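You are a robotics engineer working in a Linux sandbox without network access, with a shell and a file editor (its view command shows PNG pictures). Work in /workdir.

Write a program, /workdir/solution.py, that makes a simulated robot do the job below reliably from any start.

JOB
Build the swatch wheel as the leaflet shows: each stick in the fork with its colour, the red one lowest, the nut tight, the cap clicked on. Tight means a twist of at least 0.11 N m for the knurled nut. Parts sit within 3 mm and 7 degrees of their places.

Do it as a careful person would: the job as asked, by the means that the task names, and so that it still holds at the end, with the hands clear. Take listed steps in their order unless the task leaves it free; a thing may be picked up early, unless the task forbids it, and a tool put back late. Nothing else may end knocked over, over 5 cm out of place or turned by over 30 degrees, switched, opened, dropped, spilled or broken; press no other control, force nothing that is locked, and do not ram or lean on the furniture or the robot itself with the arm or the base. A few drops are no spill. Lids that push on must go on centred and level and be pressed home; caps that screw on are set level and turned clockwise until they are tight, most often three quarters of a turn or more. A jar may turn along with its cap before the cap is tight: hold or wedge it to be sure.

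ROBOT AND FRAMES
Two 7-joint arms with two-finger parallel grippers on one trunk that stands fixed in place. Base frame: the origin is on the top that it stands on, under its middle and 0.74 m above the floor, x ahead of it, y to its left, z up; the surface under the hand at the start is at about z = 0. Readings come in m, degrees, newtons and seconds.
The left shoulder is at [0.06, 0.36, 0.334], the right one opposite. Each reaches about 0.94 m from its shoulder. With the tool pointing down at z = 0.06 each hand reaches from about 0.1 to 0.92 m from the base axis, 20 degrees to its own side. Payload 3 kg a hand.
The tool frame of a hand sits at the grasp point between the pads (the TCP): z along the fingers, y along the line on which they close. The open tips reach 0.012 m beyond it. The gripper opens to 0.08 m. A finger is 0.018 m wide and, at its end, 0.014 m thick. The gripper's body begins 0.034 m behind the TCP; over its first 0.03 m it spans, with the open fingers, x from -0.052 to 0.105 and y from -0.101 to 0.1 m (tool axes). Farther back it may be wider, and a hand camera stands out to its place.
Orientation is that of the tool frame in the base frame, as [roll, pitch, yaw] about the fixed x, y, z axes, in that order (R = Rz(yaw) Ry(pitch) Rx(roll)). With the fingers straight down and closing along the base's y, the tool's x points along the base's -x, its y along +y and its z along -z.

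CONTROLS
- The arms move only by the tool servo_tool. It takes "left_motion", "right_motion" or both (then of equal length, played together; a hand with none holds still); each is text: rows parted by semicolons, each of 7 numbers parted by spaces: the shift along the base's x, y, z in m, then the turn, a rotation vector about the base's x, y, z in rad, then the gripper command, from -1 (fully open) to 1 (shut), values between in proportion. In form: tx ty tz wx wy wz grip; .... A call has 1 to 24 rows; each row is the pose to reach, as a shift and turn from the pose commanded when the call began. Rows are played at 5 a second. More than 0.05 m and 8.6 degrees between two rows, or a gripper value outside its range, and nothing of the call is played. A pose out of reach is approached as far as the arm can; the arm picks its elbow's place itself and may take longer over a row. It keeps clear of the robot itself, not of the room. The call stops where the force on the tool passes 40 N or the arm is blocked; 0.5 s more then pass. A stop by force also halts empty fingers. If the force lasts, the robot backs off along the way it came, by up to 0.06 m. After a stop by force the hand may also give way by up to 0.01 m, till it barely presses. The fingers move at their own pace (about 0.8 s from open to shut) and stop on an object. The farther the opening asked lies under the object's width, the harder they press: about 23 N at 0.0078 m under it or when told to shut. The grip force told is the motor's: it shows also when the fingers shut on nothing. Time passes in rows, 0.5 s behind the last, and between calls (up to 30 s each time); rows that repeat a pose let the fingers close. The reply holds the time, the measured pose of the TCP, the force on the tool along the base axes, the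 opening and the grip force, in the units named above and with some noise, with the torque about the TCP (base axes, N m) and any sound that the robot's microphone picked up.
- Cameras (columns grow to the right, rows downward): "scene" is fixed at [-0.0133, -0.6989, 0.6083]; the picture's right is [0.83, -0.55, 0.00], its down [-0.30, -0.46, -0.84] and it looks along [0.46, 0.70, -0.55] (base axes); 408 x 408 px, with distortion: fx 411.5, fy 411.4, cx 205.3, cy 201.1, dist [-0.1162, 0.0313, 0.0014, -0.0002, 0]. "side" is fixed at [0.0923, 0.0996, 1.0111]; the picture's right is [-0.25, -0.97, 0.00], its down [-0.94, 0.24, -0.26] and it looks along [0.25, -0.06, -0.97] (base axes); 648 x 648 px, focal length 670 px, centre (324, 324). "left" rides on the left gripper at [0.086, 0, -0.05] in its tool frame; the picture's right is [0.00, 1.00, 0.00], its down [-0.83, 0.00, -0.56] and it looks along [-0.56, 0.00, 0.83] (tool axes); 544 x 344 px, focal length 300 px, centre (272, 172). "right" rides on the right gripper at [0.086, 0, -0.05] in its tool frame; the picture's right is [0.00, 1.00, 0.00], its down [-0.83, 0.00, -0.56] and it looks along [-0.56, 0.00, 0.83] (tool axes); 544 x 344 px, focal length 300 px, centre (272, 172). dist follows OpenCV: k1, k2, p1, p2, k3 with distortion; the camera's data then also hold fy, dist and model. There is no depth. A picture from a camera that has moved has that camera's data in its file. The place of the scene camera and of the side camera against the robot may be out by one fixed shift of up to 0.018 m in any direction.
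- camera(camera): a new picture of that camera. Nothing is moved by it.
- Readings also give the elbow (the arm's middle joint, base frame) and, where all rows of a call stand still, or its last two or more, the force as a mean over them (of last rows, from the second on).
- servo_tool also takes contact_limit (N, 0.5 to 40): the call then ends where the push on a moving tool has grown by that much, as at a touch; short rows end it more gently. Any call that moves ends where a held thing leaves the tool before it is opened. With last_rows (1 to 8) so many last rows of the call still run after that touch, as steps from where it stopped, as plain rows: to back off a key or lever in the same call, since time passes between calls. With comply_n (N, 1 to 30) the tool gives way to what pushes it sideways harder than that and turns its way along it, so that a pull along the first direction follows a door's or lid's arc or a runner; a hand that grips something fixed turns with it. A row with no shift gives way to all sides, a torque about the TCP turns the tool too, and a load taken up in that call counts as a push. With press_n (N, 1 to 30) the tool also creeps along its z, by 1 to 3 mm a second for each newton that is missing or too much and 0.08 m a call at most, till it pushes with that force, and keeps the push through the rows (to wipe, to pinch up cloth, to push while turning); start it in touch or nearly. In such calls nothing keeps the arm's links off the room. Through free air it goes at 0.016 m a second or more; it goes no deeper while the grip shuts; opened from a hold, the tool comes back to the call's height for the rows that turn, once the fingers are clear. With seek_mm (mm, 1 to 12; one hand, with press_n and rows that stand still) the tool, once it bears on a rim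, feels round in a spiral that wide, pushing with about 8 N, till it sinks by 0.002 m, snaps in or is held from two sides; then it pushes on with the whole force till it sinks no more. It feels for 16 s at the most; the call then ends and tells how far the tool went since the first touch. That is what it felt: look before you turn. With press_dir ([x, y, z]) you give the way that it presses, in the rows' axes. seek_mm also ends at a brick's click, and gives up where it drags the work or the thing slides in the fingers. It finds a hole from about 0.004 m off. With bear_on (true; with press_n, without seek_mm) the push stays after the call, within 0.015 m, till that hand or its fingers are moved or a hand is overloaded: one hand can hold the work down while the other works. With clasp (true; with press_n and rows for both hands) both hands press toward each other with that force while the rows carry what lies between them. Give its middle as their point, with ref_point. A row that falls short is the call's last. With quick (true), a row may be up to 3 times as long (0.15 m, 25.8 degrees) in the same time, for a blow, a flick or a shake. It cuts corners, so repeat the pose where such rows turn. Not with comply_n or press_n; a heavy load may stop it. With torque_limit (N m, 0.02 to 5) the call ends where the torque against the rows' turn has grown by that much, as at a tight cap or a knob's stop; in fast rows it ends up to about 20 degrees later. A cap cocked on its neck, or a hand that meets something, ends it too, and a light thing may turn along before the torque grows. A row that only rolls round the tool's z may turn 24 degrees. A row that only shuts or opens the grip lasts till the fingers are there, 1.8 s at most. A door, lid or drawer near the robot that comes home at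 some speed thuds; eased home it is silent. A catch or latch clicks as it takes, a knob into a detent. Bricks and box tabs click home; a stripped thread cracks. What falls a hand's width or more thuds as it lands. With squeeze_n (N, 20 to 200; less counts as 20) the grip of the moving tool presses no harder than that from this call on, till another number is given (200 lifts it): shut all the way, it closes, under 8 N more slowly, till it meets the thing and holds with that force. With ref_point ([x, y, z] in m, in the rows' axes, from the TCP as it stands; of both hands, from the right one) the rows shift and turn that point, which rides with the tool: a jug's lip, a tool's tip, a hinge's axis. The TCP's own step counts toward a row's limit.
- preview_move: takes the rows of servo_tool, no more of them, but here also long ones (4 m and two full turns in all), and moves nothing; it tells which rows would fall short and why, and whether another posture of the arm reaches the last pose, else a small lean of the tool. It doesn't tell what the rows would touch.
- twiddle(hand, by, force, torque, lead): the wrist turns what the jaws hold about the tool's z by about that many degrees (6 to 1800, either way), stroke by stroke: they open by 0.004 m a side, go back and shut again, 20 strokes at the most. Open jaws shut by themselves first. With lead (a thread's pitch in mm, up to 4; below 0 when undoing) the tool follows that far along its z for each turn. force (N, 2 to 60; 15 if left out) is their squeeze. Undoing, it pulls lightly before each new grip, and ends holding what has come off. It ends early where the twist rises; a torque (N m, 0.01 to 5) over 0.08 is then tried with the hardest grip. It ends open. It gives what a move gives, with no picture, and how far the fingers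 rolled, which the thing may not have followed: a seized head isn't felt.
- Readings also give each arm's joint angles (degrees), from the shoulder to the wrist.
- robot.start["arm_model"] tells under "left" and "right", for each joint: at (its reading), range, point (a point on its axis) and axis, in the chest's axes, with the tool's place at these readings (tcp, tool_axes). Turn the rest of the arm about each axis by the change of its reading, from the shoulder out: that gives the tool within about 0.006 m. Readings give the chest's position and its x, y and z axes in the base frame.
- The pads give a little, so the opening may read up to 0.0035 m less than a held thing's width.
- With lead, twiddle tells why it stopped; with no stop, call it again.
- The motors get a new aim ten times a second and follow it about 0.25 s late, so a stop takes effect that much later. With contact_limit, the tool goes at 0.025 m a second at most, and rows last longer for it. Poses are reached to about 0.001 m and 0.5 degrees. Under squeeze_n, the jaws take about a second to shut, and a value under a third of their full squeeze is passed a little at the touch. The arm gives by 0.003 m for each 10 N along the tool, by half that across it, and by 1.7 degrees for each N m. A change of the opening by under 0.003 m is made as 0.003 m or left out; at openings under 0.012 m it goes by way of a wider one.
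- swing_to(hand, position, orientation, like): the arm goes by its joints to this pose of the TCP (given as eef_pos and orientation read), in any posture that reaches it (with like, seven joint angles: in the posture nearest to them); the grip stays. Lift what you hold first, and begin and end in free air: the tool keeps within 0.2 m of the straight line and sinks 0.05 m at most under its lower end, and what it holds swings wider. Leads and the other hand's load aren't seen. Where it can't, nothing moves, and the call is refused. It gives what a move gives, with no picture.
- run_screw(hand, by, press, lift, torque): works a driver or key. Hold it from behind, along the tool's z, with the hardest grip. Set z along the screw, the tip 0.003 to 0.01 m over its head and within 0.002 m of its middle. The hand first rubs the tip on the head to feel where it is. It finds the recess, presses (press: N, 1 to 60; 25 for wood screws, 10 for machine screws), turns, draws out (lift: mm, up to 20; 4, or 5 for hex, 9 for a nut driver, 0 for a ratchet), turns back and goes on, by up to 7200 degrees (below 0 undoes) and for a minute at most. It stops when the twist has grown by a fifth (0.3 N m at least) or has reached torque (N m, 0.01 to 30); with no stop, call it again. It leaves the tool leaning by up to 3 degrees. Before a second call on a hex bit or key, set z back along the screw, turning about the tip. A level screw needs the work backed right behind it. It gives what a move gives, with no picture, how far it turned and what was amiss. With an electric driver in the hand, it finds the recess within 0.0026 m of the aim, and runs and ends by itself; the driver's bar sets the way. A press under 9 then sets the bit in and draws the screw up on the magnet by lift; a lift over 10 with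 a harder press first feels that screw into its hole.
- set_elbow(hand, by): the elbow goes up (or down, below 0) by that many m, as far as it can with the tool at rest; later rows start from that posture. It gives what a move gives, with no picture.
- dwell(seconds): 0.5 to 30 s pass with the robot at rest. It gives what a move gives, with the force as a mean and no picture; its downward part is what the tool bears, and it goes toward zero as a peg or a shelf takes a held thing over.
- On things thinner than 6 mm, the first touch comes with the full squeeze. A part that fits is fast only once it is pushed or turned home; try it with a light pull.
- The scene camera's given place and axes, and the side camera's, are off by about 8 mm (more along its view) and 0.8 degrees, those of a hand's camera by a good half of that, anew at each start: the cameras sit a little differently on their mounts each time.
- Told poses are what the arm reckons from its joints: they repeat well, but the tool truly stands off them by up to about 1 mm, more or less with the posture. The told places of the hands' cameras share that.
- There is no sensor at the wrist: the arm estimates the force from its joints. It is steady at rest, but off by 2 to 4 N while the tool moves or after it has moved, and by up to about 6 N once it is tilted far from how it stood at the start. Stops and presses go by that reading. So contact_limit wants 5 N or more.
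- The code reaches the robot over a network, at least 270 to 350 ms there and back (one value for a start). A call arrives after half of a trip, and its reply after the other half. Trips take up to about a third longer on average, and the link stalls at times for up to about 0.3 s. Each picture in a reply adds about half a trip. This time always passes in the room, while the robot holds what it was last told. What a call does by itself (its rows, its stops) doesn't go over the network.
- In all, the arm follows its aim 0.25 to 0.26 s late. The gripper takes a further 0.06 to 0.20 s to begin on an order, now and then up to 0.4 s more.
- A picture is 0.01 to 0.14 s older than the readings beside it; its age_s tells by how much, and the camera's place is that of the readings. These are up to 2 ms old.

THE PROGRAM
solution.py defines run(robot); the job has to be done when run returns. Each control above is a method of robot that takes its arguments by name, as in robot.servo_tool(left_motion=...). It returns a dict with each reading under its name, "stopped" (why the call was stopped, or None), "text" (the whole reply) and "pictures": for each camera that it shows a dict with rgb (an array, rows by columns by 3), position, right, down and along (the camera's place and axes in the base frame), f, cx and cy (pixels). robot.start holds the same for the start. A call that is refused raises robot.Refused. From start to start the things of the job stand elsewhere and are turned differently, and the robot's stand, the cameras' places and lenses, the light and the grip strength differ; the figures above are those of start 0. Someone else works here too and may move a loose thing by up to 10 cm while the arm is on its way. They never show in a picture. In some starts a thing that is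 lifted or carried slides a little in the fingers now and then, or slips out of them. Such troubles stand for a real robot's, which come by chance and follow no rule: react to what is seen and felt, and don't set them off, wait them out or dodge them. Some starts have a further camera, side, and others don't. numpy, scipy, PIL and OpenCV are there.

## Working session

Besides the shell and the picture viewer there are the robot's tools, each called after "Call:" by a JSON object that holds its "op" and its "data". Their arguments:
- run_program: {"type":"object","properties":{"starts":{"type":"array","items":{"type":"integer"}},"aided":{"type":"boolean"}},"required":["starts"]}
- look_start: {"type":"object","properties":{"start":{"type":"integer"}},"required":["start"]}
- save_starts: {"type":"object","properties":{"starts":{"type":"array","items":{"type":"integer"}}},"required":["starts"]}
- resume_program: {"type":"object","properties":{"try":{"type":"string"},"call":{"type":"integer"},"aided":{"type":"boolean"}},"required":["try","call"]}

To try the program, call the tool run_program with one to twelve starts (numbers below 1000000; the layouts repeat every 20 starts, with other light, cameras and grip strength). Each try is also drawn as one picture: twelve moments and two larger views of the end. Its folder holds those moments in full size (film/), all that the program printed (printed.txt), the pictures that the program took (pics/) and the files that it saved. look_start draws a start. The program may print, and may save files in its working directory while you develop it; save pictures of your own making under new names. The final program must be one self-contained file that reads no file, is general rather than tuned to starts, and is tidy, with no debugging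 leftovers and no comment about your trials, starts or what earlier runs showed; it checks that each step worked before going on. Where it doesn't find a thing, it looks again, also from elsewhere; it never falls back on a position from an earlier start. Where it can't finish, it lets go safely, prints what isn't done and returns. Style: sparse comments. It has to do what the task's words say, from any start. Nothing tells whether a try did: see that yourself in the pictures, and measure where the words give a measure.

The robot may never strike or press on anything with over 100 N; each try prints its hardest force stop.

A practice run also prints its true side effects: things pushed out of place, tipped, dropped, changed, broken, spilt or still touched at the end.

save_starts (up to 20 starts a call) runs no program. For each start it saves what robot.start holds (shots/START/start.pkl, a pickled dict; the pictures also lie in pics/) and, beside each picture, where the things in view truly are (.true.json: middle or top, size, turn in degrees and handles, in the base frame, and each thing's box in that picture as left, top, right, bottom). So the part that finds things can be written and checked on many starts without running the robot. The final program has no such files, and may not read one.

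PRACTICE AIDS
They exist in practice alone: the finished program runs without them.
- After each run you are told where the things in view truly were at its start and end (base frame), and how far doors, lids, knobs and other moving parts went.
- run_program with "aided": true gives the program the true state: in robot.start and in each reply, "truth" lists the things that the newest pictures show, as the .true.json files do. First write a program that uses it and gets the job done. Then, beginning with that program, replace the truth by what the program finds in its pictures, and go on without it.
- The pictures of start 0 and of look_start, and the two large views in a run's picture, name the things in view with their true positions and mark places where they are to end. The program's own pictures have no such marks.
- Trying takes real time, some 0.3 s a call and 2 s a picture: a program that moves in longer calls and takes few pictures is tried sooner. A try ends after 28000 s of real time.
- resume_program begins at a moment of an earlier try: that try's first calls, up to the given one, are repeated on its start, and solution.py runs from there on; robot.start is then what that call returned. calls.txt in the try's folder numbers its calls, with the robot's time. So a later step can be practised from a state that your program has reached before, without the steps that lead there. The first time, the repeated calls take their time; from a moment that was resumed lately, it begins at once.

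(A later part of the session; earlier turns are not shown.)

```bash
cd /workdir; ls; ls dev dev/src* | head -120; wc -l solution.py dev/final_v13a.py
```

```text
__pycache__
dev
pics
runs
shots
solution.py
src
start0
view
dev:
ba1.pkl
ba1.py
build.sh
collect.py
data.py
dr.py
e1.py
e2.py
ed.py
endcheck.py
final_v11.py
final_v13a.py
final_v13a_validated.py
final_v8.py
final_v9.py
geo.py
lib0.py
lib1.py
lint.py
mk.sh
mont.py
n1.py
n10.py
n11.py
n12.py
n13.py
n14.py
n2.py
n3.py
n4.py
n5.py
n6.py
n7.py
n8.py
n9.py
off.py
pm.py
q1.py
q2.py
q3.py
replay.py
se
seg.sh
showlog.py
sk.sh
soak.py
sr.py
src_v1
src_v10
src_v11
src_v12a
src_v12b
src_v13a
src_v2
src_v3
src_v4
src_v5
src_v6
src_v7
src_v8
src_v9
summ.py
t1.py
t10.py
t11.py
t12.py
t13.py
t14.py
t15.py
t16.py
t17.py
t18.py
t19.py
t2.py
t20.py
t21.py
t22.py
t23.py
t3.py
t30.py
t31.py
t32.py
t33.py
t34.py
t35.py
t36.py
t37.py
t38.py
t39.py
t4.py
t40.py
t41.py
t42.py
t43.py
t44.py
t45.py
t46.py
t47.py
t48.py
t49.py
t5.py
t50.py
t51.py
t52.py
t53.py
t54.py
t55.py
t56.py
t57.py
t58.py
t59.py
t6.py
t60.py
t61.py
t62.py
t7.py
t70.py
t71.py
  2477 solution.py
  2399 dev/final_v13a.py
  4876 total
```

```bash
cd /workdir; cat dev/build.sh; cat dev/sk.sh; cat dev/mk.sh; cat dev/seg.sh; ls tries 2>/dev/null | tail -30; df -h . | tail -1
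```

```text
#!/bin/bash
# build.sh [final | RUN SNAPNAME]   (prints the try and call for resume_program)
cd /workdir
if [ "$1" = final ]; then cat src/[1-8]*.py | grep -vE '^\s*(dbg(_view)?|snap)\(' > solution.py
else cat src/[1-8]*.py $EXTRA > solution.py
  if [ -n "$1" ]; then D=$(ls -d /workdir/runs/$1* | head -1); echo "REPLAY = ('$D/log.pkl', '$2')" >> solution.py
    python3 -c "
import pickle,re
L=pickle.load(open('$D/log.pkl','rb')); n=L['snaps']['$2'][0]
print('$D'.split('/')[-1],'call',n-sum(isinstance(c[2],str) for c in L['calls'][:n]),'of',len(L['calls']),'calls.txt lines',len(open('$D/calls.txt').readlines()))"
  else echo "REPLAY = None" >> solution.py; fi
  cat dev/tail.py >> solution.py
fi
python3 -m py_compile solution.py && wc -l solution.py
#!/bin/bash
# sk.sh "SETTINGS" [RUN LABEL] : soak build
cd /workdir; dev/build.sh "$2" "$3"; echo -e "$1" >> solution.py; cat dev/soak.py >> solution.py; python3 -m py_compile solution.py
#!/bin/bash
# mk.sh RUN LABEL POST : resume build with POST appended after the tail
cd /workdir; dev/build.sh "$1" "$2"; [ -n "$3" ] && cat $3 >> solution.py; python3 -m py_compile solution.py
#!/bin/bash
# seg.sh RUN DROPNO [maxlines] : the dbg lines of one drop
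f=$(ls -d /workdir/runs/$1* | head -1)/dbg.txt
awk -v n="drop$2 " 'index($0,"==== STEP "n){p=1;print;next} p&&/==== STEP/{exit} p{print}' $f | grep -vE '^\[[0-9]+\] (view |base |route|on pin|colour)' | grep -vE '^\[[0-9]+\]   [lr] .*\] *$' | sed -E 's/ q \[[^]]*\]//; s/  +/ /g' | cut -c1-${W:-190} | head -${3:-60}
/dev/vda        252G  5.9G   76G   8% /
```

```bash
cd /workdir; wc -l src/*.py; cat src/1_head.py; cat src/8_job.py
```

```text
   122 src/1_head.py
   180 src/2_view.py
   375 src/3_things.py
   173 src/4_strays.py
   429 src/5_arm.py
   403 src/6_look.py
   335 src/7_plan.py
   493 src/8_job.py
  2510 total
"""Builds the swatch wheel: collar, thirteen sticks, washer, nut and cap."""
import itertools
from collections import namedtuple
from functools import partial

import cv2
import numpy as np
from scipy.ndimage import gaussian_filter
from scipy.optimize import least_squares, linear_sum_assignment
from scipy.spatial.transform import Rotation

# Lengths are in m and angles in degrees. Poses are 4 x 4 matrices in the robot's base frame.
COLOURS = {
    'red': (.82, .20, .21), 'orange': (1.05, .58, .26), 'yellow': (1.01, .91, .27),
    'green': (.37, .77, .55), 'teal': (.19, .57, .61), 'blue': (.28, .46, .90),
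    'purple': (.60, .39, .87), 'pink': (1.0, .61, .79), 'white': (1.0, 1.04, 1.06),
    'beige': (.89, .78, .61), 'brown': (.46, .32, .26), 'grey': (.46, .49, .54),
    'black': (.19, .19, .20)}
ORDER = list(COLOURS)
PARTS = ['collar'] + ORDER + ['washer', 'nut', 'cap']
TABLE_TINT = np.array([0.84, 1.02, 1.17])

PLATE_TOP, PLATE_R, DOT_CIRCLE, DOT_R = 0.0122, 0.0901, 0.078, 0.0088
PIN_TOP, FORK_R, FORK_STEP = 0.0793, 0.065, 360 / 13
STICK_T, STICK_W, RING_R, HOLE_R, TIP_END = 0.002, 0.0111, 0.007, 0.00315, 0.119
STICK_MIDDLE = (0.055, 0, 0)
TABLE_LEVEL, RACK_LEVEL, FIRST_LEVEL, RAILS = 0.001, 0.017, 0.025, (0.015, 0.079)
PROFILES = {  # (radius, z) from the bottom up
    'collar': [(0.009, 0.0005), (0.009, 0.012)], 'washer': [(0.013, 0.0004), (0.013, 0.008)],
    'nut': [(0.0125, 0.0038), (0.0125, 0.012)], 'cap': [(0.0077, 0.0002), (0.0077, 0.0147), (0.004, 0.02)]}
RADIUS = {kind: profile[0][0] for kind, profile in PROFILES.items()}
HEIGHT = {kind: profile[-1][1] for kind, profile in PROFILES.items()}
HOME_LEVEL = {'collar': 0.012, 'washer': 0.0495, 'nut': 0.059, 'cap': 0.0723}
LET_GO_LEVEL = {'collar': 0.034, 'washer': 0.0505, 'nut': 0.0629, 'cap': 0.0723}
DOWN_LEVEL = {'collar': 0.015, 'washer': 0.056, 'nut': 0.0655, 'cap': 0.0757}  # any higher, it is stuck on the pin
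BLOB_LEVEL = 0.009  # about the height at which a loose part shows
PITCH, STROKE = 0.0008, 140
TIGHT = 0.17  # N m: what the job asks, and a margin for the arm's own error
LEAFLET_W, LEAFLET_DEPTH, LEAFLET_H = 0.43, 0.14, 0.28
FINGER_TIP, EMPTY = 0.012, 0.0004


def shift(x=0.0, y=0.0, z=0.0):
    T = np.eye(4)
    T[:3, 3] = x, y, z
    return T


def spin(vector):
    T = np.eye(4)
    T[:3, :3] = cv2.Rodrigues(np.asarray(vector, float))[0]
    return T


def turn(axis, degrees):
    return spin(np.eye(3)['xyz'.index(axis)] * np.radians(degrees))


def placed(point, yaw=0.0):
    return shift(*point) @ turn('z', yaw)


def pointing_down(lean=0.0):
    """Tool axes with the camera toward -x; a positive lean tips the hand toward +x."""
    return turn('y', 180 + lean)


def nudged(T, step):
    return T @ shift(*step[:3]) @ spin(step[3:6])


def rotvec(T):
    return Rotation.from_matrix(T[:3, :3]).as_rotvec()


def yaw_of(T):
    return np.degrees(np.arctan2(T[1, 0], T[0, 0]))


def apply(T, points):
    return np.asarray(points, float) @ T[:3, :3].T + T[:3, 3]


def lowest(T, points):
    return apply(T, points)[:, 2].min()


def length(v):
    return np.linalg.norm(v, axis=-1)


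def apart(A, B):
    return float(length(A[:2, 3] - B[:2, 3]))


def wrap(degrees):
    return (degrees + 180) % 360 - 180


def grid(*axes):
    return np.array(list(itertools.product(*axes)), float)


def title(name):
    return name + ' stick' if name in COLOURS else name


inv = np.linalg.inv


class Trouble(Exception):
    """A step did not work out; it may be tried again."""


class Caged(Trouble):
    """The placed sticks bar the way to a thing."""


class Undone(Exception):
    """The step before this one has to be done again."""


Step = namedtuple('Step', 'title thing action tries needed')


class Job:
    def __init__(self, robot):
        self.robot = robot
        self.room = Room([Arm(robot, 'left'), Arm(robot, 'right')])
        self.lookout, self.planner = Lookout(self.room), Planner(self.room)
        self.setbacks, self.last_grasp, self.at_pin, self.last_seen = 0, None, None, None
        self.shaken, self.refits_left = False, 16

    # Taking and letting go

    def take(self, name, plan):
        """Tells whether the thing lay face down."""
        def at_thing():
            return footing(name, room.loose[name]) @ grasp.pose

        room, arm, grasp = self.room, plan.arm, plan.grasp
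        dbg('PLAN', name, arm.side, round(plan.cost, 2), 'lean', grasp.lean, grasp.pose[:3, 3] * 1e3, grasp.shallow, plan.pick, plan.place)
        self.last_grasp = name, arm, grasp.lean, at_thing()
        room.go(arm, above(at_thing()), plan.pick)
        arm.move(opening=grasp.opening, rest=2)
        view = arm.look()
        self.lookout.sight(view, name, 0.015)
        if name in COLOURS:
            self.lookout.check_colour(view, name)
        face_down = name in COLOURS and shows_its_back(view, room.loose[name])
        arm.go_on(above(at_thing(), 0.025))
        view = arm.look()
        self.lookout.sight(view, name, 0.006)
        face_down |= name == 'nut' and shows_its_boss(view, room.loose[name])
        arm.go_on(at_thing() @ shift(z=-0.002 * grasp.shallow), step=0.003, contact_limit=8)
        if grasp.shallow:
            arm.touch(at_thing() @ shift(z=0.002), 0.0005)
        arm.move(opening=0.0)
        if not 0.48 * grasp.width < arm.width < grasp.width + 0.003:
            raise Trouble('the fingers missed the %s' % title(name))
        thing = room.loose.pop(name)
        arm.holds, arm.held, arm.grasp = name, inv(arm.pose) @ thing, grasp
        arm.held[1, 3] -= apply(arm.held, (grasp.pose[0, 3], 0, 0) if name in COLOURS else (0, 0, HEIGHT[name] / 2))[1]
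        arm.move(shift(z=0.02) @ arm.aim, step=0.01, rest=0)
        arm.move(above(arm.aim, 0.08))
        self.check_held(arm)
        return face_down

    def check_held(self, arm):
        if arm.width < EMPTY:
            raise Trouble('the %s slipped out of the fingers' % title(arm.holds))

    def check_grip(self, arm):
        """Looks at how a thing sits in the fingers, before it goes on the pin."""
        self.check_held(arm)
        if self.lookout.sight_held(arm.look()) < 0.35 and self.setbacks < 2:
            raise Trouble('the %s is not in the fingers as it was' % title(arm.holds))

    def carry(self, arm, T, joints=None):
        self.room.go(arm, T, joints)
        arm.move()
        self.check_held(arm)

    def release(self, arm, gap):
        arm.move(opening=arm.width + gap)
        arm.holds = None

    def set_down(self, arm, T, joints):
        name = arm.holds
        self.carry(arm, above(T), joints)
        arm.go_on(above(T, 0.015))
        arm.move(T, step=0.002, contact_limit=8)
        self.check_held(arm)
        self.lookout.note(name, at_rest(name, arm.pose @ arm.held))
        self.release(arm, 0.014)
        arm.move(above(arm.aim))

    def reach_in(self, name, plan):
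        """Brings the fingers to just before their place at a thing that lies awkwardly. Gives that place."""
        arm, grasp = plan.arm, plan.grasp
        high, back, T = way_in(footing(name, self.room.loose[name]) @ grasp.pose)
        dbg('REACH', name, arm.side, round(plan.cost, 2), 'lean', grasp.lean, 'w', grasp.width, grasp.opening, (inv(self.room.loose[name]) @ T)[:3, 3] * 1e3, grasp.shallow, ((plan.way[0] if plan.way else plan.goal) - T)[:3, 3] * 1e3)
        self.last_grasp = name, arm, grasp.lean, T
        self.room.go(arm, high, plan.pick)
        arm.move(opening=grasp.opening, rest=4)
        arm.go_on(back, step=0.005, contact_limit=8)
        arm.go_on(T @ shift(z=-0.004), step=0.003, contact_limit=8)
        return T

    def free(self, name, plan):
        """Slides a thing out from among others and lays it on the bare top."""
        room, arm, grasp = self.room, plan.arm, plan.grasp
        try:
            T = self.reach_in(name, plan)
            arm.touch(T @ shift(z=0.002 * grasp.shallow), 0.001)
            arm.move(opening=0.0)
            if not (EMPTY if name in COLOURS else 0.48 * grasp.width) < arm.width < grasp.width + 0.004:
                raise Trouble('the fingers missed the %s' % title(name))
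            for pose in plan.way:
                arm.go_on(pose, step=0.003, contact_limit=10)
                if arm.width < EMPTY:
                    raise Trouble('the %s slipped out of the fingers' % title(name))
        except Trouble:
            arm.move(opening=grasp.opening)
            arm.back_out()
            raise
        arm.holds, arm.held, arm.grasp = name, inv(T) @ room.loose.pop(name), grasp
        arm.move(shift(z=0.03) @ arm.aim)
        self.set_down(arm, plan.goal, plan.place)
        self.lookout.search(name, middle_of(name, room.loose[name]))

    def drag(self, name, plan):
        arm = plan.arm
        try:
            T = self.reach_in(name, plan)
            way = (plan.goal - T)[:3, 3]
            arm.move(shift(z=-0.004) @ T, step=0.001, contact_limit=6)
            arm.move(shift(*way) @ arm.aim, step=0.004, press_n=6, press_dir=[0, 0, -1])
        finally:
            arm.back_out()
        self.lookout.search(name, middle_of(name, self.room.loose[name]) + way)

    def turn_over(self, giver):
        """Passes a stick or the nut to the other hand, which takes it from the far side and lays it down."""
        def facing(arm, away, lean):
            return shift(0.42, away * arm.outward, 0.46) @ turn('z', 90 * arm.outward) @ pointing_down(lean)

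        taker, back = self.room.other(giver), shift(z=-0.12)
        self.carry(giver, facing(giver, 0, 60))
        giver.go_on(facing(giver, 0, 90 + giver.grasp.lean / 2))
        self.check_held(giver)
        self.lookout.sight_held(giver.look())
        if giver.holds in COLOURS:
            grasp, turned = stick_grasp(0.075, 0), giver.held @ turn('x', 180)
        else:
            grasp = part_grasp(2 * RADIUS['nut'], 90 * taker.outward)
            turned = shift(*apply(giver.held, (0, 0, HEIGHT['nut'])))
        T = giver.pose @ turned @ grasp.pose
        self.room.go(taker, facing(taker, 0.14, 60), alone=False)
        taker.go_on(T @ back, opening=grasp.width + 0.018)
        if not taker.move(T, step=0.01, contact_limit=10):
            taker.move(opening=0.0)
        if 0.48 * grasp.width < taker.width < grasp.width + 0.01:
            taker.holds, taker.held, taker.grasp = giver.holds, inv(grasp.pose), grasp
        self.release(giver if taker.holds else taker, 0.014)
        for arm in (giver, taker):
            arm.move(arm.aim @ back)
        self.empty_hands()

    def make_ready(self, name):
        """Frees a thing, moves it or stands it up, until there is a plan to fit it. Gives that plan."""
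        room, planner, moved = self.room, self.planner, False
        if name not in room.loose:
            self.lookout.search(name, room.base[:3, 3])
        for _ in range(8):
            if name in room.astray:
                self.get_out(name)
                continue
            if name in self.lookout.doubted:
                self.lookout.examine(name)
            lies = name in PROFILES and not is_upright(room.loose[name])
            plan = planner.standing(name) if lies else planner.fitting(name)
            move = None if plan and (plan.cost < 5 or moved) else planner.moving(name)
            if move and (not plan or move.cost + 3 < plan.cost):
                plan, moved = move, True
            elif plan and not lies:
                return plan
            if plan:
                self.take(name, plan)
                self.set_down(plan.arm, plan.goal, plan.place)
            else:
                self.lookout.search(name, middle_of(name, room.loose[name]))
                room.astray.add(name)
        raise Trouble('the %s cannot be laid ready' % title(name))

    def get_out(self, name):
        room, thing = self.room, self.room.loose[name]
        plan, way = self.planner.freeing(name), self.planner.making_way(name)
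        if way is not None and not (plan and plan.cost < 7):
            self.slide_wheel(way)
            self.lookout.search(name, middle_of(name, thing))
        elif plan:
            self.free(name, plan)
        elif plan := self.planner.dragging(name):
            self.drag(name, plan)
        else:
            caged = room.stack and room.is_by_wheel(name, thing) and apart(thing, room.base) > 0.005
            raise (Caged if caged else Trouble)('the %s cannot be reached' % title(name))

    def slide_wheel(self, way):
        """By the nut, or by the pin while that is bare."""
        room = self.room
        arm, axes = self.hand_to_hub('nut')
        T = shift(*self.lookout.sight_base(arm.look())[:2, 3], HOME_LEVEL['nut'] + FINGER_TIP + 0.004) @ axes
        arm.go_on(above(T, 0.035))
        arm.go_on(T, step=0.004, contact_limit=8)
        arm.move(opening=0.0)
        arm.move(shift(*way) @ T, step=0.003, rest=2, contact_limit=20)
        room.base = shift(*(arm.aim - T)[:2, 3]) @ room.base
        self.release(arm, 0.008)
        arm.move(above(arm.aim, 0.05))
        self.lookout.sight_base(arm.look())

    def put_base_back(self):
        way = self.room.base_place - self.room.base[:3, 3]
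        dbg('drift', way * 1e3)
        if length(way) > 0.002 and self.room.wheel_can_slide(way):
            self.slide_wheel(way)

    # Onto the pin

    def fit(self, name, turns=0):
        if self.shaken and self.refits_left and name != 'cap':
            self.check_wheel(name)
        plan = self.make_ready(name)
        arm = plan.arm
        if self.take(name, plan) and turns < 2:
            self.turn_over(arm)
            return self.fit(name, turns + 1)
        self.at_pin = name
        if name in COLOURS:
            self.thread_stick(ORDER.index(name), plan)
        else:
            self.thread_part(name, plan)
        self.release(arm, 0.006 if name in COLOURS else 0.008)
        arm.move(shift(z=0.125 - arm.aim[2, 3]) @ arm.aim)
        if not self.is_in_place(name, arm.look()):
            raise Trouble('the %s is not in its place' % title(name))

    def check_wheel(self, name):
        """What falls on the wheel can throw things off it or get caged in it. Then it is taken down that far."""
        room, last = self.room, PARTS[PARTS.index(name) - 1]
        if (not self.clear_strays(name) or self.lookout.sticks_out() or
                (last == 'washer' and not self.is_found_in_place(last, room.base[:3, 3]))):
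            room.on_pin.pop(last, None)
            room.stack -= last in COLOURS
            self.refits_left -= 1
            raise Undone('the %s has to go on again' % title(last))
        self.shaken = False

    def clear_strays(self, first):
        """Lays a thing ready, and then all that lie awkwardly. Tells whether none of them is caged."""
        room = self.room
        for name in [first] + sorted(room.astray - {first}):
            if name != first and name in room.loose:
                self.lookout.search(name, middle_of(name, room.loose[name]))
            try:
                self.make_ready(name)
            except Caged:
                if name == first and self.setbacks < 2:
                    raise
                return False
        return True

    def check_forks(self):
        out = self.lookout.sticks_out()
        if out:
            raise Trouble('not in their forks: %s' % ', '.join(out))

    def is_in_place(self, name, view):
        """Checks a thing that was let go at the pin, and notes how it sits there."""
        room = self.room
        if name in COLOURS:
            k = ORDER.index(name)
            score, best = fork_scores(view, k, self.lookout.sight_base(view, [room.base @ seat(k)]))
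            room.stack += int(score > max(0.55, best - 0.05))
            return room.stack > k
        height = self.lookout.height_on_pin(name, view)
        room.on_pin.pop(name, None)
        if height is not None and height > DOWN_LEVEL[name]:
            self.lookout.note(name, room.base @ shift(z=height), astray=True)
        elif height is not None:
            room.loose.pop(name, None)
            room.on_pin[name] = height
        return name in room.on_pin

    def is_found_in_place(self, name, point):
        """Looks for a thing that has been at the pin: there first, then round a point."""
        room = self.room
        room.loose.pop(name, None)
        if name in PROFILES:
            for view in self.lookout.views_of(room.base[:3, 3] + (0, 0, 0.04), 0.2, 2, 10):
                if self.is_in_place(name, view):
                    return True
        if name not in room.loose:
            self.lookout.search(name, point)
        if name in COLOURS and is_seated(room.loose[name], room.stack, room.base):
            room.loose.pop(name)
            room.stack += 1
        return name not in room.loose

    def thread_stick(self, k, plan):
        def over_pin(z, ahead):
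            return base @ placed((0, 0, z), fork_yaw(k)) @ shift(ahead) @ inv(arm.held)

        room, arm = self.room, plan.arm
        self.carry(arm, threading_poses(room.base, k, arm.held)[0], plan.place)
        eye = apply(inv(arm.held), arm.mount[:3, 3])
        pin_in_sight = max(0.0, 0.045 + 0.07 * eye[0] / eye[2])
        for attempt, offset in enumerate((0, 0, 0.0009, -0.0009, 0.0016, -0.0016)):
            view = arm.look()
            self.lookout.sight_held(view)
            base = self.lookout.sight_base(view, [arm.pose @ arm.held])
            hand = hand_body(threading_poses(base, k, arm.held)[1], 0.016)
            if room.clearance(arm, hand, room.other(arm).home_body, arm.holds) < -0.004:
                raise Trouble('the %s has tipped in the fingers' % title(arm.holds))
            arm.go_on(over_pin(PIN_TOP + 0.007, pin_in_sight), rest=2)
            self.check_grip(arm)
            arm.go_on(over_pin(PIN_TOP + 0.003, offset))
            dbg('hover', (inv(base) @ arm.pose @ arm.held)[:3, 3] * 1e3)
            stopped = arm.move(over_pin(PIN_TOP - 0.013, offset), step=0.0015, contact_limit=6)
            self.check_held(arm)
            if not stopped and self.lookout.ring_is_down(arm.look(), 0.08 + 0.05 * attempt):
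                arm.move(threading_poses(base, k, arm.held)[1], step=0.003, contact_limit=8)
                return
            arm.go_on(shift(z=0.115 - (arm.aim @ arm.held)[2, 3]) @ arm.aim)
        raise Trouble('the %s does not go on the pin' % title(arm.holds))

    def thread_part(self, kind, plan):
        def at(z):
            return hub @ shift(z=z) @ inv(arm.held)

        def is_on():
            self.check_held(arm)
            return (inv(hub) @ arm.pose @ arm.held)[2, 3] < PIN_TOP - 0.004

        arm = plan.arm
        arm.held = shift(*arm.held[:3, 3]) @ inv(pointing_down(plan.grasp.lean))
        self.carry(arm, plan.goal, plan.place)
        for each in self.room.arms:
            each.heard_click = False
        for attempt in range(4):
            view = arm.look()
            base = self.lookout.sight_base(view)
            self.lookout.sight_held(view)
            hub = base @ turn('z', yaw_of(plan.goal) + 180 - yaw_of(base))
            arm.go_on(at(PIN_TOP + 0.005), rest=2)
            self.check_grip(arm)
            arm.go_on(at(PIN_TOP + 0.002))
            arm.move(at(PIN_TOP - 0.005), step=0.001, contact_limit=6)
            if attempt and not is_on():
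                arm.move(press_n=5, press_dir=[0, 0, -1], seek_mm=1 + attempt, rest=4)
            dbg('entry', (inv(hub) @ arm.pose @ arm.held)[:3, 3] * 1e3)
            if is_on():
                break
            arm.go_on(at(0.11))
        else:
            raise Trouble('the %s does not go on the pin' % kind)
        for _ in range(3):
            before = arm.aim[2, 3]
            if not arm.move(at(LET_GO_LEVEL[kind]), step=0.002, contact_limit=8) or before - arm.aim[2, 3] < 0.001:
                break
        dbg('down', (inv(hub) @ arm.pose @ arm.held)[:3, 3] * 1e3)

    # Fastening

    def hand_to_hub(self, kind):
        """Brings an open hand over a part on the pin. Gives the arm and the tool's axes."""
        for arm in (self.room.last, self.room.other(self.room.last)):
            found = self.planner.over_hub(kind, arm, 0)
            if found:
                self.room.go(arm, *found[1:])
                arm.move(opening=2 * RADIUS[kind] + 0.008, rest=2)
                return arm, turn('z', yaw_of(arm.aim) + 180) @ pointing_down()
        raise Trouble('the hub is out of reach')

    def height_of(self, kind, arm):
        height = self.lookout.height_on_pin(kind, arm.look())
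        if height is None or height > DOWN_LEVEL[kind]:
            raise Trouble('the %s is not down on the pin' % kind)
        self.room.on_pin[kind] = height
        return height

    def tighten_nut(self):
        """Stroke by stroke, centring the hand anew each time, as the base is loose."""
        def at_nut():
            return shift(*self.room.base[:2, 3], height + FINGER_TIP + 0.002) @ axes

        arm, axes = self.hand_to_hub('nut')
        height, stops, strokes_at_home = self.height_of('nut', arm), 0, 0
        for _ in range(45):
            arm.go_on(at_nut(), step=0.01)
            degrees = (height - HOME_LEVEL['nut']) / PITCH * 360 - 60
            stops = stops + 1 if arm.twiddle(np.clip(degrees, 50, STROKE)) else 0
            arm.go_on(at_nut(), rest=2)
            height = self.height_of('nut', arm)
            short = height - HOME_LEVEL['nut']
            strokes_at_home += short < 0.0004
            if (stops >= 2 and short < 0.0007 * (stops - 1)) or strokes_at_home > 10:
                arm.move(shift(z=0.05) @ arm.aim)
                return
            if stops == 5:
                break
        raise Trouble('the nut does not screw down tight')

    def press_cap(self):
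        """With the shut fingers, ever harder, until it clicks."""
        def clicked():
            return any(each.heard_click for each in self.room.arms)

        arm, axes = self.hand_to_hub('cap')
        height = self.height_of('cap', arm)
        top = shift(*self.room.base[:2, 3], height + HEIGHT['cap'] + FINGER_TIP) @ axes
        for force, step in ((24, 0.001), (37, 0.001), (40, 0.005)):
            if not clicked():
                arm.go_on(shift(z=0.004) @ top, opening=0.0, rest=4)
                arm.move(shift(z=-0.0005) @ top, contact_limit=6)
                arm.move(shift(z=-0.019) @ top, step=step, contact_limit=force)
                dbg('press', force, clicked())
        arm.go_on(shift(z=0.02) @ top, opening=0.03, rest=2)
        if self.height_of('cap', arm) > HOME_LEVEL['cap'] + 0.0007 and not clicked():
            raise Trouble('the cap has not clicked on')

    # The whole job

    def empty_hands(self):
        for arm in self.room.arms:
            if arm.opening == 0:
                arm.move(rest=3)
            if arm.holds and arm.width > EMPTY:
                arm.rise()
                choose = partial(self.planner.setting_down, arm.holds, arm, arm.held, arm.grasp)
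                place = choose() or choose(anywhere=True)
                if not place:
                    raise Trouble('there is no free place for the %s' % title(arm.holds))
                self.set_down(arm, *place[1:])
            elif arm.opening == 0:
                self.release(arm, 0.01)

    def recover(self, name):
        """Empties the hands and finds the thing again. Tells whether it has come to its place after all."""
        room = self.room
        if room.last.holds or self.setbacks == 1:
            self.last_seen = room.last.pose[:3, 3] * (1, 1, 0)
        if self.last_grasp:
            self.planner.failures.append(self.last_grasp)
        if 'base' in self.lookout.doubted:
            self.lookout.seek_base()
        self.empty_hands()
        if name is None:
            return False
        point = middle_of(name, room.loose[name]) if name in room.loose else self.last_seen
        self.shaken = True
        if name == self.at_pin:
            return self.is_found_in_place(name, point)
        self.lookout.search(name, point)
        return False

    def finish(self):
        self.empty_hands()
        for arm in self.room.arms:
            self.room.park(arm)

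    def attempt(self, step):
        self.last_grasp = None
        for self.setbacks in range(step.tries):
            try:
                if not (self.setbacks and self.recover(step.thing)):
                    step.action()
                return True
            except (Trouble, self.robot.Refused) as trouble:
                print('Setback:', trouble)
        return False

    def steps(self):
        """Things that are hard to take are laid ready first, while there is room round the wheel."""
        yield Step('find the things', None, self.lookout.survey, 3, True)
        for name in PARTS:
            yield Step('lay the %s ready' % title(name), name, partial(self.make_ready, name), 3, False)
        for name in PARTS:
            yield Step('fit the %s' % title(name), name, partial(self.fit, name), 10, True)
            if name == 'nut':
                yield Step('tighten the nut', None, self.tighten_nut, 3, True)
        yield Step('click the cap on', None, self.press_cap, 3, True)
        yield Step('put the base back', None, self.put_base_back, 2, False)
        yield Step('see all sticks in their forks', None, self.check_forks, 2, True)

    def build(self):
        steps, done = list(self.steps()), 0
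        while done < len(steps):
            try:
                if not self.attempt(steps[done]) and steps[done].needed:
                    break
                done += 1
            except Undone as undone:
                print('Setback:', undone)
                done -= 1
        left = [step.title for step in steps[done:] if step.needed]
        if not self.attempt(Step('clear the hands', None, self.finish, 3, True)):
            left.append('clear the hands')
        print('Not done: %s.' % ', '.join(left) if left else 'The swatch wheel is built.')


def run(robot):
    Job(robot).build()
```

```bash
cd /workdir; cat dev/soak.py; cat dev/tail.py; ls runs | tail -40
```

```text
import re
SOAK = dict(n=0, armed=False, rng=None, first=None, out=[])
FIRSTS = globals().get('FIRSTS', ['collar', 'red', 'yellow', 'teal', 'purple', 'white', 'brown', 'black', 'grey', 'washer', 'nut', 'cap'])
EXTRA_VIEWS = globals().get('EXTRA_VIEWS', False)
class Dropped(Trouble): pass
def told(name):
    for c in LOG['calls'][::-1][:40]:
        if c[0] == 'camera':
            for t in c[2].get('truth') or []:
                if name in t['name'].split(): return t
def rng_of(job):
    if SOAK['rng'] is None:
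        SOAK['rng'] = np.random.default_rng(int(job.robot.start['pictures']['left']['rgb'].astype(int).sum()) + globals().get('SEED', 0))
    return SOAK['rng']
_carry = Job.carry
def carry(self, arm, T, joints=None):
    if SOAK['armed'] and sys._getframe(1).f_code.co_name.startswith('thread'):
        rng, room, name = rng_of(self), self.room, arm.holds
        qs = np.linspace(arm.joints, joints, 40)
        near = [q for q in qs if length(middle_of(name, arm.forward(q)[0] @ arm.held)[:2] - room.base[:2, 3]) < 0.145]
        if globals().get('ANYWHERE'): near = list(qs[:34])
        for _ in range(20):
            q = near[rng.integers(len(near))]
            U = shift(*rng.uniform(-0.015, 0.015, 2), rng.uniform(0, 0.02)) @ arm.forward(q)[0] @ spin(rng.normal(0, 0.1, 3))
            found = arm.solve(U, q)
            if found and room.clearance(arm, arm.body(found[0], arm.opening, arm.load), room.other(arm).home_body) > 0: break
        else: U, found = arm.forward(q)[0], [q]
        room.go(arm, U, found[0]); arm.move(); self.check_held(arm)
        way = (T - U)[:3, 3] * (1, 1, 0); way *= min(0.07, length(way)) / length(way)
        V = shift(*way) @ U; found = arm.solve(V, arm.joints)
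        go = globals().get('ANYWHERE') and found and room.clearance(arm, arm.body(found[0], arm.opening), room.other(arm).home_body) > 0
        arm.move(V if go else None, opening=arm.width + 0.005, step=0.018); arm.move(opening=0.0)
        SOAK['n'] += 1; SOAK['armed'] = False
        snap(self, 'drop%d %s' % (SOAK['n'], name))
        raise Dropped(name)
    _carry(self, arm, T, joints)
Job.carry = carry
def extra_views(self, name):
    room = self.room; arm = room.last; keep = arm.pose.copy(), arm.joints.copy(), arm.holds
    arm.holds = None; arm.move(opening=0.02); v0 = len(LOG['views'])
    list(self.lookout.views_of(room.base[:3, 3] + (0, 0, 0.02), 0.25, 4, 10)); t = told(name)
    if t and length(np.array(t['centre'][:2]) - room.base[:2, 3]) < 0.17:
        list(self.lookout.views_of(np.array(t['centre']), 0.16, 3, 10))
    LOG.setdefault('drops', []).append(dict(n=SOAK['n'], name=name, views=(v0, len(LOG['views'])), truth=told(name), base=room.base.copy(), stack=room.stack, leaflet=room.leaflet, racks=room.racks, loose=dict(room.loose)))
    room.go(arm, keep[0], keep[1]); arm.move(opening=0.0, rest=4); arm.holds = keep[2]
def where(self, name):
    t = told(name)
    if not t: return '?'
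    x, y, z = apply(inv(self.room.base), t['centre'])
    return 'r%.0f k%.1f z%.0f t%.0f' % (np.hypot(x, y) * 1e3, -np.degrees(np.arctan2(y, x)) / FORK_STEP % 13, z * 1e3, t['tilt'])
def short(t):
    t = str(t)
    for k, v in (('not where', 'moved'), ('missed', 'miss'), ('slipped', 'slip'), ('left the tool', 'left'), ('nowhere', 'unseen'), ('cannot be reached', 'unreach'), ('force on the tool', 'touch'), ('not in its place', 'notin')):
        if k in t: return v + ('(base)' if 'base' in t else '')
    return t[:50]
_search = Lookout.search
def search(self, name, point=None):
    v0, room = len(LOG['views']), self.room
    try: _search(self, name, point)
    finally:
        t, T = told(name), room.loose.get(name)
        LOG.setdefault('searches', []).append(dict(n=SOAK['n'], name=name, views=(v0, len(LOG['views'])), truth=t, base=room.base.copy(), stack=room.stack, leaflet=room.leaflet, racks=room.racks, loose=dict(room.loose), on_pin=dict(room.on_pin)))
        err = '' if T is None or not t else '%.0f' % (1e3 * length((apply(T, (0.0555, 0, 0)) if name in COLOURS else middle_of(name, T)) - t['centre']))
        text = '[%s%s]' % (where(self, name), '' if err in ('', '0', '1', '2') else ' err' + err)
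        dbg('TRUTH', text)
        if not SOAK['out'] or ' z1 t0' not in text.replace('z2 ', 'z1 ') or 'err' in text: SOAK['out'].append(text)
Lookout.search = search
for _n in ('free', 'drag', 'turn_over', 'slide_wheel'):
    def _wrap(self, *a, _f=getattr(Job, _n), _n=_n):
        SOAK['out'].append(_n[0].upper()); return _f(self, *a)
    setattr(Job, _n, _wrap)
_plain = Job.attempt
def attempt(self, step):
    if not step.title.startswith('fit'): return _plain(self, step)
    name, room = step.thing, self.room
    if SOAK['first'] is None:
        W = pickle.load(open('/workdir/dev/world.pkl', 'rb'))
        lay = min(range(20), key=lambda i: length(np.asarray(W[i]['base'])[:2, 3] - room.base[:2, 3]) + length(np.asarray(W[i]['leaf'])[:2, 3] - room.leaflet[:2, 3]))
        SOAK['first'] = FIRSTS[lay % len(FIRSTS)]
    quota = 0 if PARTS.index(name) < PARTS.index(SOAK['first']) else globals().get('QUOTA', {}).get(name, 1 if name in ORDER[:-1] and name != SOAK['first'] else 3)
    if SOAK['n'] >= globals().get('MOST', 7): quota = 0
    if globals().get('ANYWHERE'): quota = QUOTA.get(name, int(rng_of(self).random() < ANYWHERE))
    pending, line, self.setbacks = SOAK.pop('resume', False), None, 0
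    if not pending: snap(self, label(step)); self.last_grasp = None
    def flush(result):
        text = ' '.join(SOAK['out'])
        if line is not None: dbg('SOAK', line[0], text, result)
        if line is not None and (result != 'OK' or re.sub(r'\[[^]e]*\]|[FT ]', '', text)): _print(line[0], text, result)
        SOAK['out'].clear()
    while self.setbacks < globals().get('TRIES', 7):
        try:
            if pending: pending = False; quota = globals().get('AGAIN', 0) + 1; raise Dropped(name)
            SOAK['armed'] = quota > 0
            if not (self.setbacks and self.recover(name)): step.action()
            flush('OK'); SOAK['armed'] = False
            return True
        except Dropped:
            flush('OK'); quota -= 1; self.setbacks = 1
            if EXTRA_VIEWS:
                try: extra_views(self, name)
                except Trouble: pass
            line = ['D%d %s' % (SOAK['n'], name)]
            if EXTRA_VIEWS: line[0] += ' ' + where(self, name)
        except (Trouble, self.robot.Refused) as t:
            dbg('>> Setback', t); self.setbacks += 1
            if line is None: _print('Setback', short(t))
            else: SOAK['out'].append(short(t))
    flush('FAIL')
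    return False
Job.attempt = attempt
if REPLAY and REPLAY[1].startswith('drop'):
    _label = label
    def label(step):
        return REPLAY[1] if step.title.startswith('fit') and step.thing == REPLAY[1].split()[1] else _label(step)
    SOAK.update(resume=True, first='collar', n=int(REPLAY[1].split()[0][4:]))
_out = Lookout.sticks_out
def sticks_out(self):
    out, room = _out(self), self.room
    if out: _print('OUT', out)
    if 'fake' not in SOAK and room.stack > 9: SOAK['fake'] = SOAK['rng'].random() < globals().get('FAKE', 0)
    if SOAK.get('fake') and (SOAK['fake'] == 2 or 'washer' in room.on_pin) and 'nut' not in room.on_pin:
        SOAK['fake'] = 2 if room.stack > 11 else False
        if SOAK['fake']: return ['grey']
    return out
Lookout.sticks_out = sticks_out


import pickle, sys, time, traceback
np.set_printoptions(precision=2, suppress=True, linewidth=200)
LOG = dict(calls=[], views=[])
import io
DBG = io.StringIO()
_print = print
def print(*a, **k):
    if not k: _print('[%d] >>' % len(LOG['calls']), *a, file=DBG)
    _print(*a, **k)
def dbg(*a):
    print('[%d]' % len(LOG['calls']), *[round(v, 4) if isinstance(v, float) else v for v in a], file=DBG)
def dbg_view(v):
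    f = sys._getframe(2)
    LOG['views'].append(dict(call=len(LOG['calls']) - 1, side=v.arm.side, tool=v.tool, width=v.width, mount=v.arm.mount, gains=v.arm.gains, tag='%s:%d' % (f.f_code.co_name, f.f_lineno)))
    dbg('view', len(LOG['views']) - 1, f.f_code.co_name)
class Recorder:
    def __init__(s, robot, start):
        s.robot, s.Refused, s.start = robot, robot.Refused, start
        LOG['start'] = start
    def __getattr__(s, name):
        def call(**kw):
            try: r = getattr(s.robot, name)(**kw)
            except s.Refused as e: r = str(e)
            LOG['calls'].append((name, kw, r))
            if isinstance(r, str): raise s.Refused(r)
            return r
        return call
class _P(pickle.Pickler):
    def persistent_id(s, o):
        if isinstance(o, Recorder): return 'robot'
        if isinstance(o, type) and o.__name__ in ('Job', 'Arm', 'Room', 'View', 'Lookout', 'Planner', 'Grasp', 'Plan'): return o.__name__
    def reducer_override(s, o):
        if type(o).__name__ in ('Job', 'Arm', 'Room', 'View', 'Lookout', 'Planner'): return object.__new__, (type(o),), o.__dict__
        return NotImplemented
def freeze(job):
    f = io.BytesIO(); _P(f).dump(job); return f.getvalue()
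def thaw(data, robot):
    class U(pickle.Unpickler):
        def persistent_load(s, p): return robot if p == 'robot' else globals()[p]
    return U(io.BytesIO(data)).load()
LOG['snaps'] = {}
def snap(job, name):
    LOG['snaps'][name] = (len(LOG['calls']), len(LOG['views']), freeze(job)); dbg('==== STEP', name)
_attempt, _steps, _init = Job.attempt, Job.steps, Job.__init__
def label(step):
    w = step.title.split()
    return {'find': 'survey', 'lay': 'ready ' + w[2], 'fit': w[2], 'tighten': 'tighten', 'click': 'press', 'clear': 'end', 'see': 'forks', 'put': 'back'}[w[0]]
def attempt(self, step):
    snap(self, label(step)); return _attempt(self, step)
Job.attempt = attempt
_run = run
def run(robot):
    old = pickle.load(open(REPLAY[0], 'rb')) if REPLAY else None
    rec = Recorder(robot, old['start'] if old else robot.start)
    if old:
        n, nv, data = old['snaps'][REPLAY[1]]
        LOG['calls'], LOG['views'] = old['calls'][:n], old['views'][:nv]
        def init(self, robot):
            _init(self, robot); other = thaw(data, robot)
            for a, b in list(zip(self.room.arms, other.room.arms)) + [(getattr(self, n), getattr(other, n)) for n in ('room', 'lookout', 'planner')]:
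                for k, v in a.__dict__.items(): b.__dict__.setdefault(k, v)
            self.__dict__.update(other.__dict__)
        def steps(self):
            S = list(_steps(self)); names = [label(s) for s in S]
            S = S[names.index(REPLAY[1]):]
            return [s for s in S[:globals().get('STEPS', 99)]]
        Job.__init__, Job.steps = init, steps
    try: _run(rec)
    except Exception: print(traceback.format_exc()[-600:])
    finally:
        pickle.dump(LOG, open('log.pkl', 'wb')); open('dbg.txt', 'w').write(DBG.getvalue())
        print('calls', len(LOG['calls']), 'views', len(LOG['views']), 'cpu', round(time.process_time()))
Grasp.__new__.__defaults__=(None,)
064_start302
064_start303
064_start304
064_start305
064_start306
064_start307
064_start308
064_start309
064_start310
064_start311
065_start312
065_start313
065_start314
065_start315
065_start316
065_start317
065_start318
065_start319
065_start322
065_start325
066_start326
066_start327
066_start328
066_start329
066_start330
066_start331
066_start332
066_start333
067_start230
067_start231
067_start232
067_start233
067_start234
067_start235
067_start236
067_start237
067_start238
067_start239
068_start231
068_start234
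```

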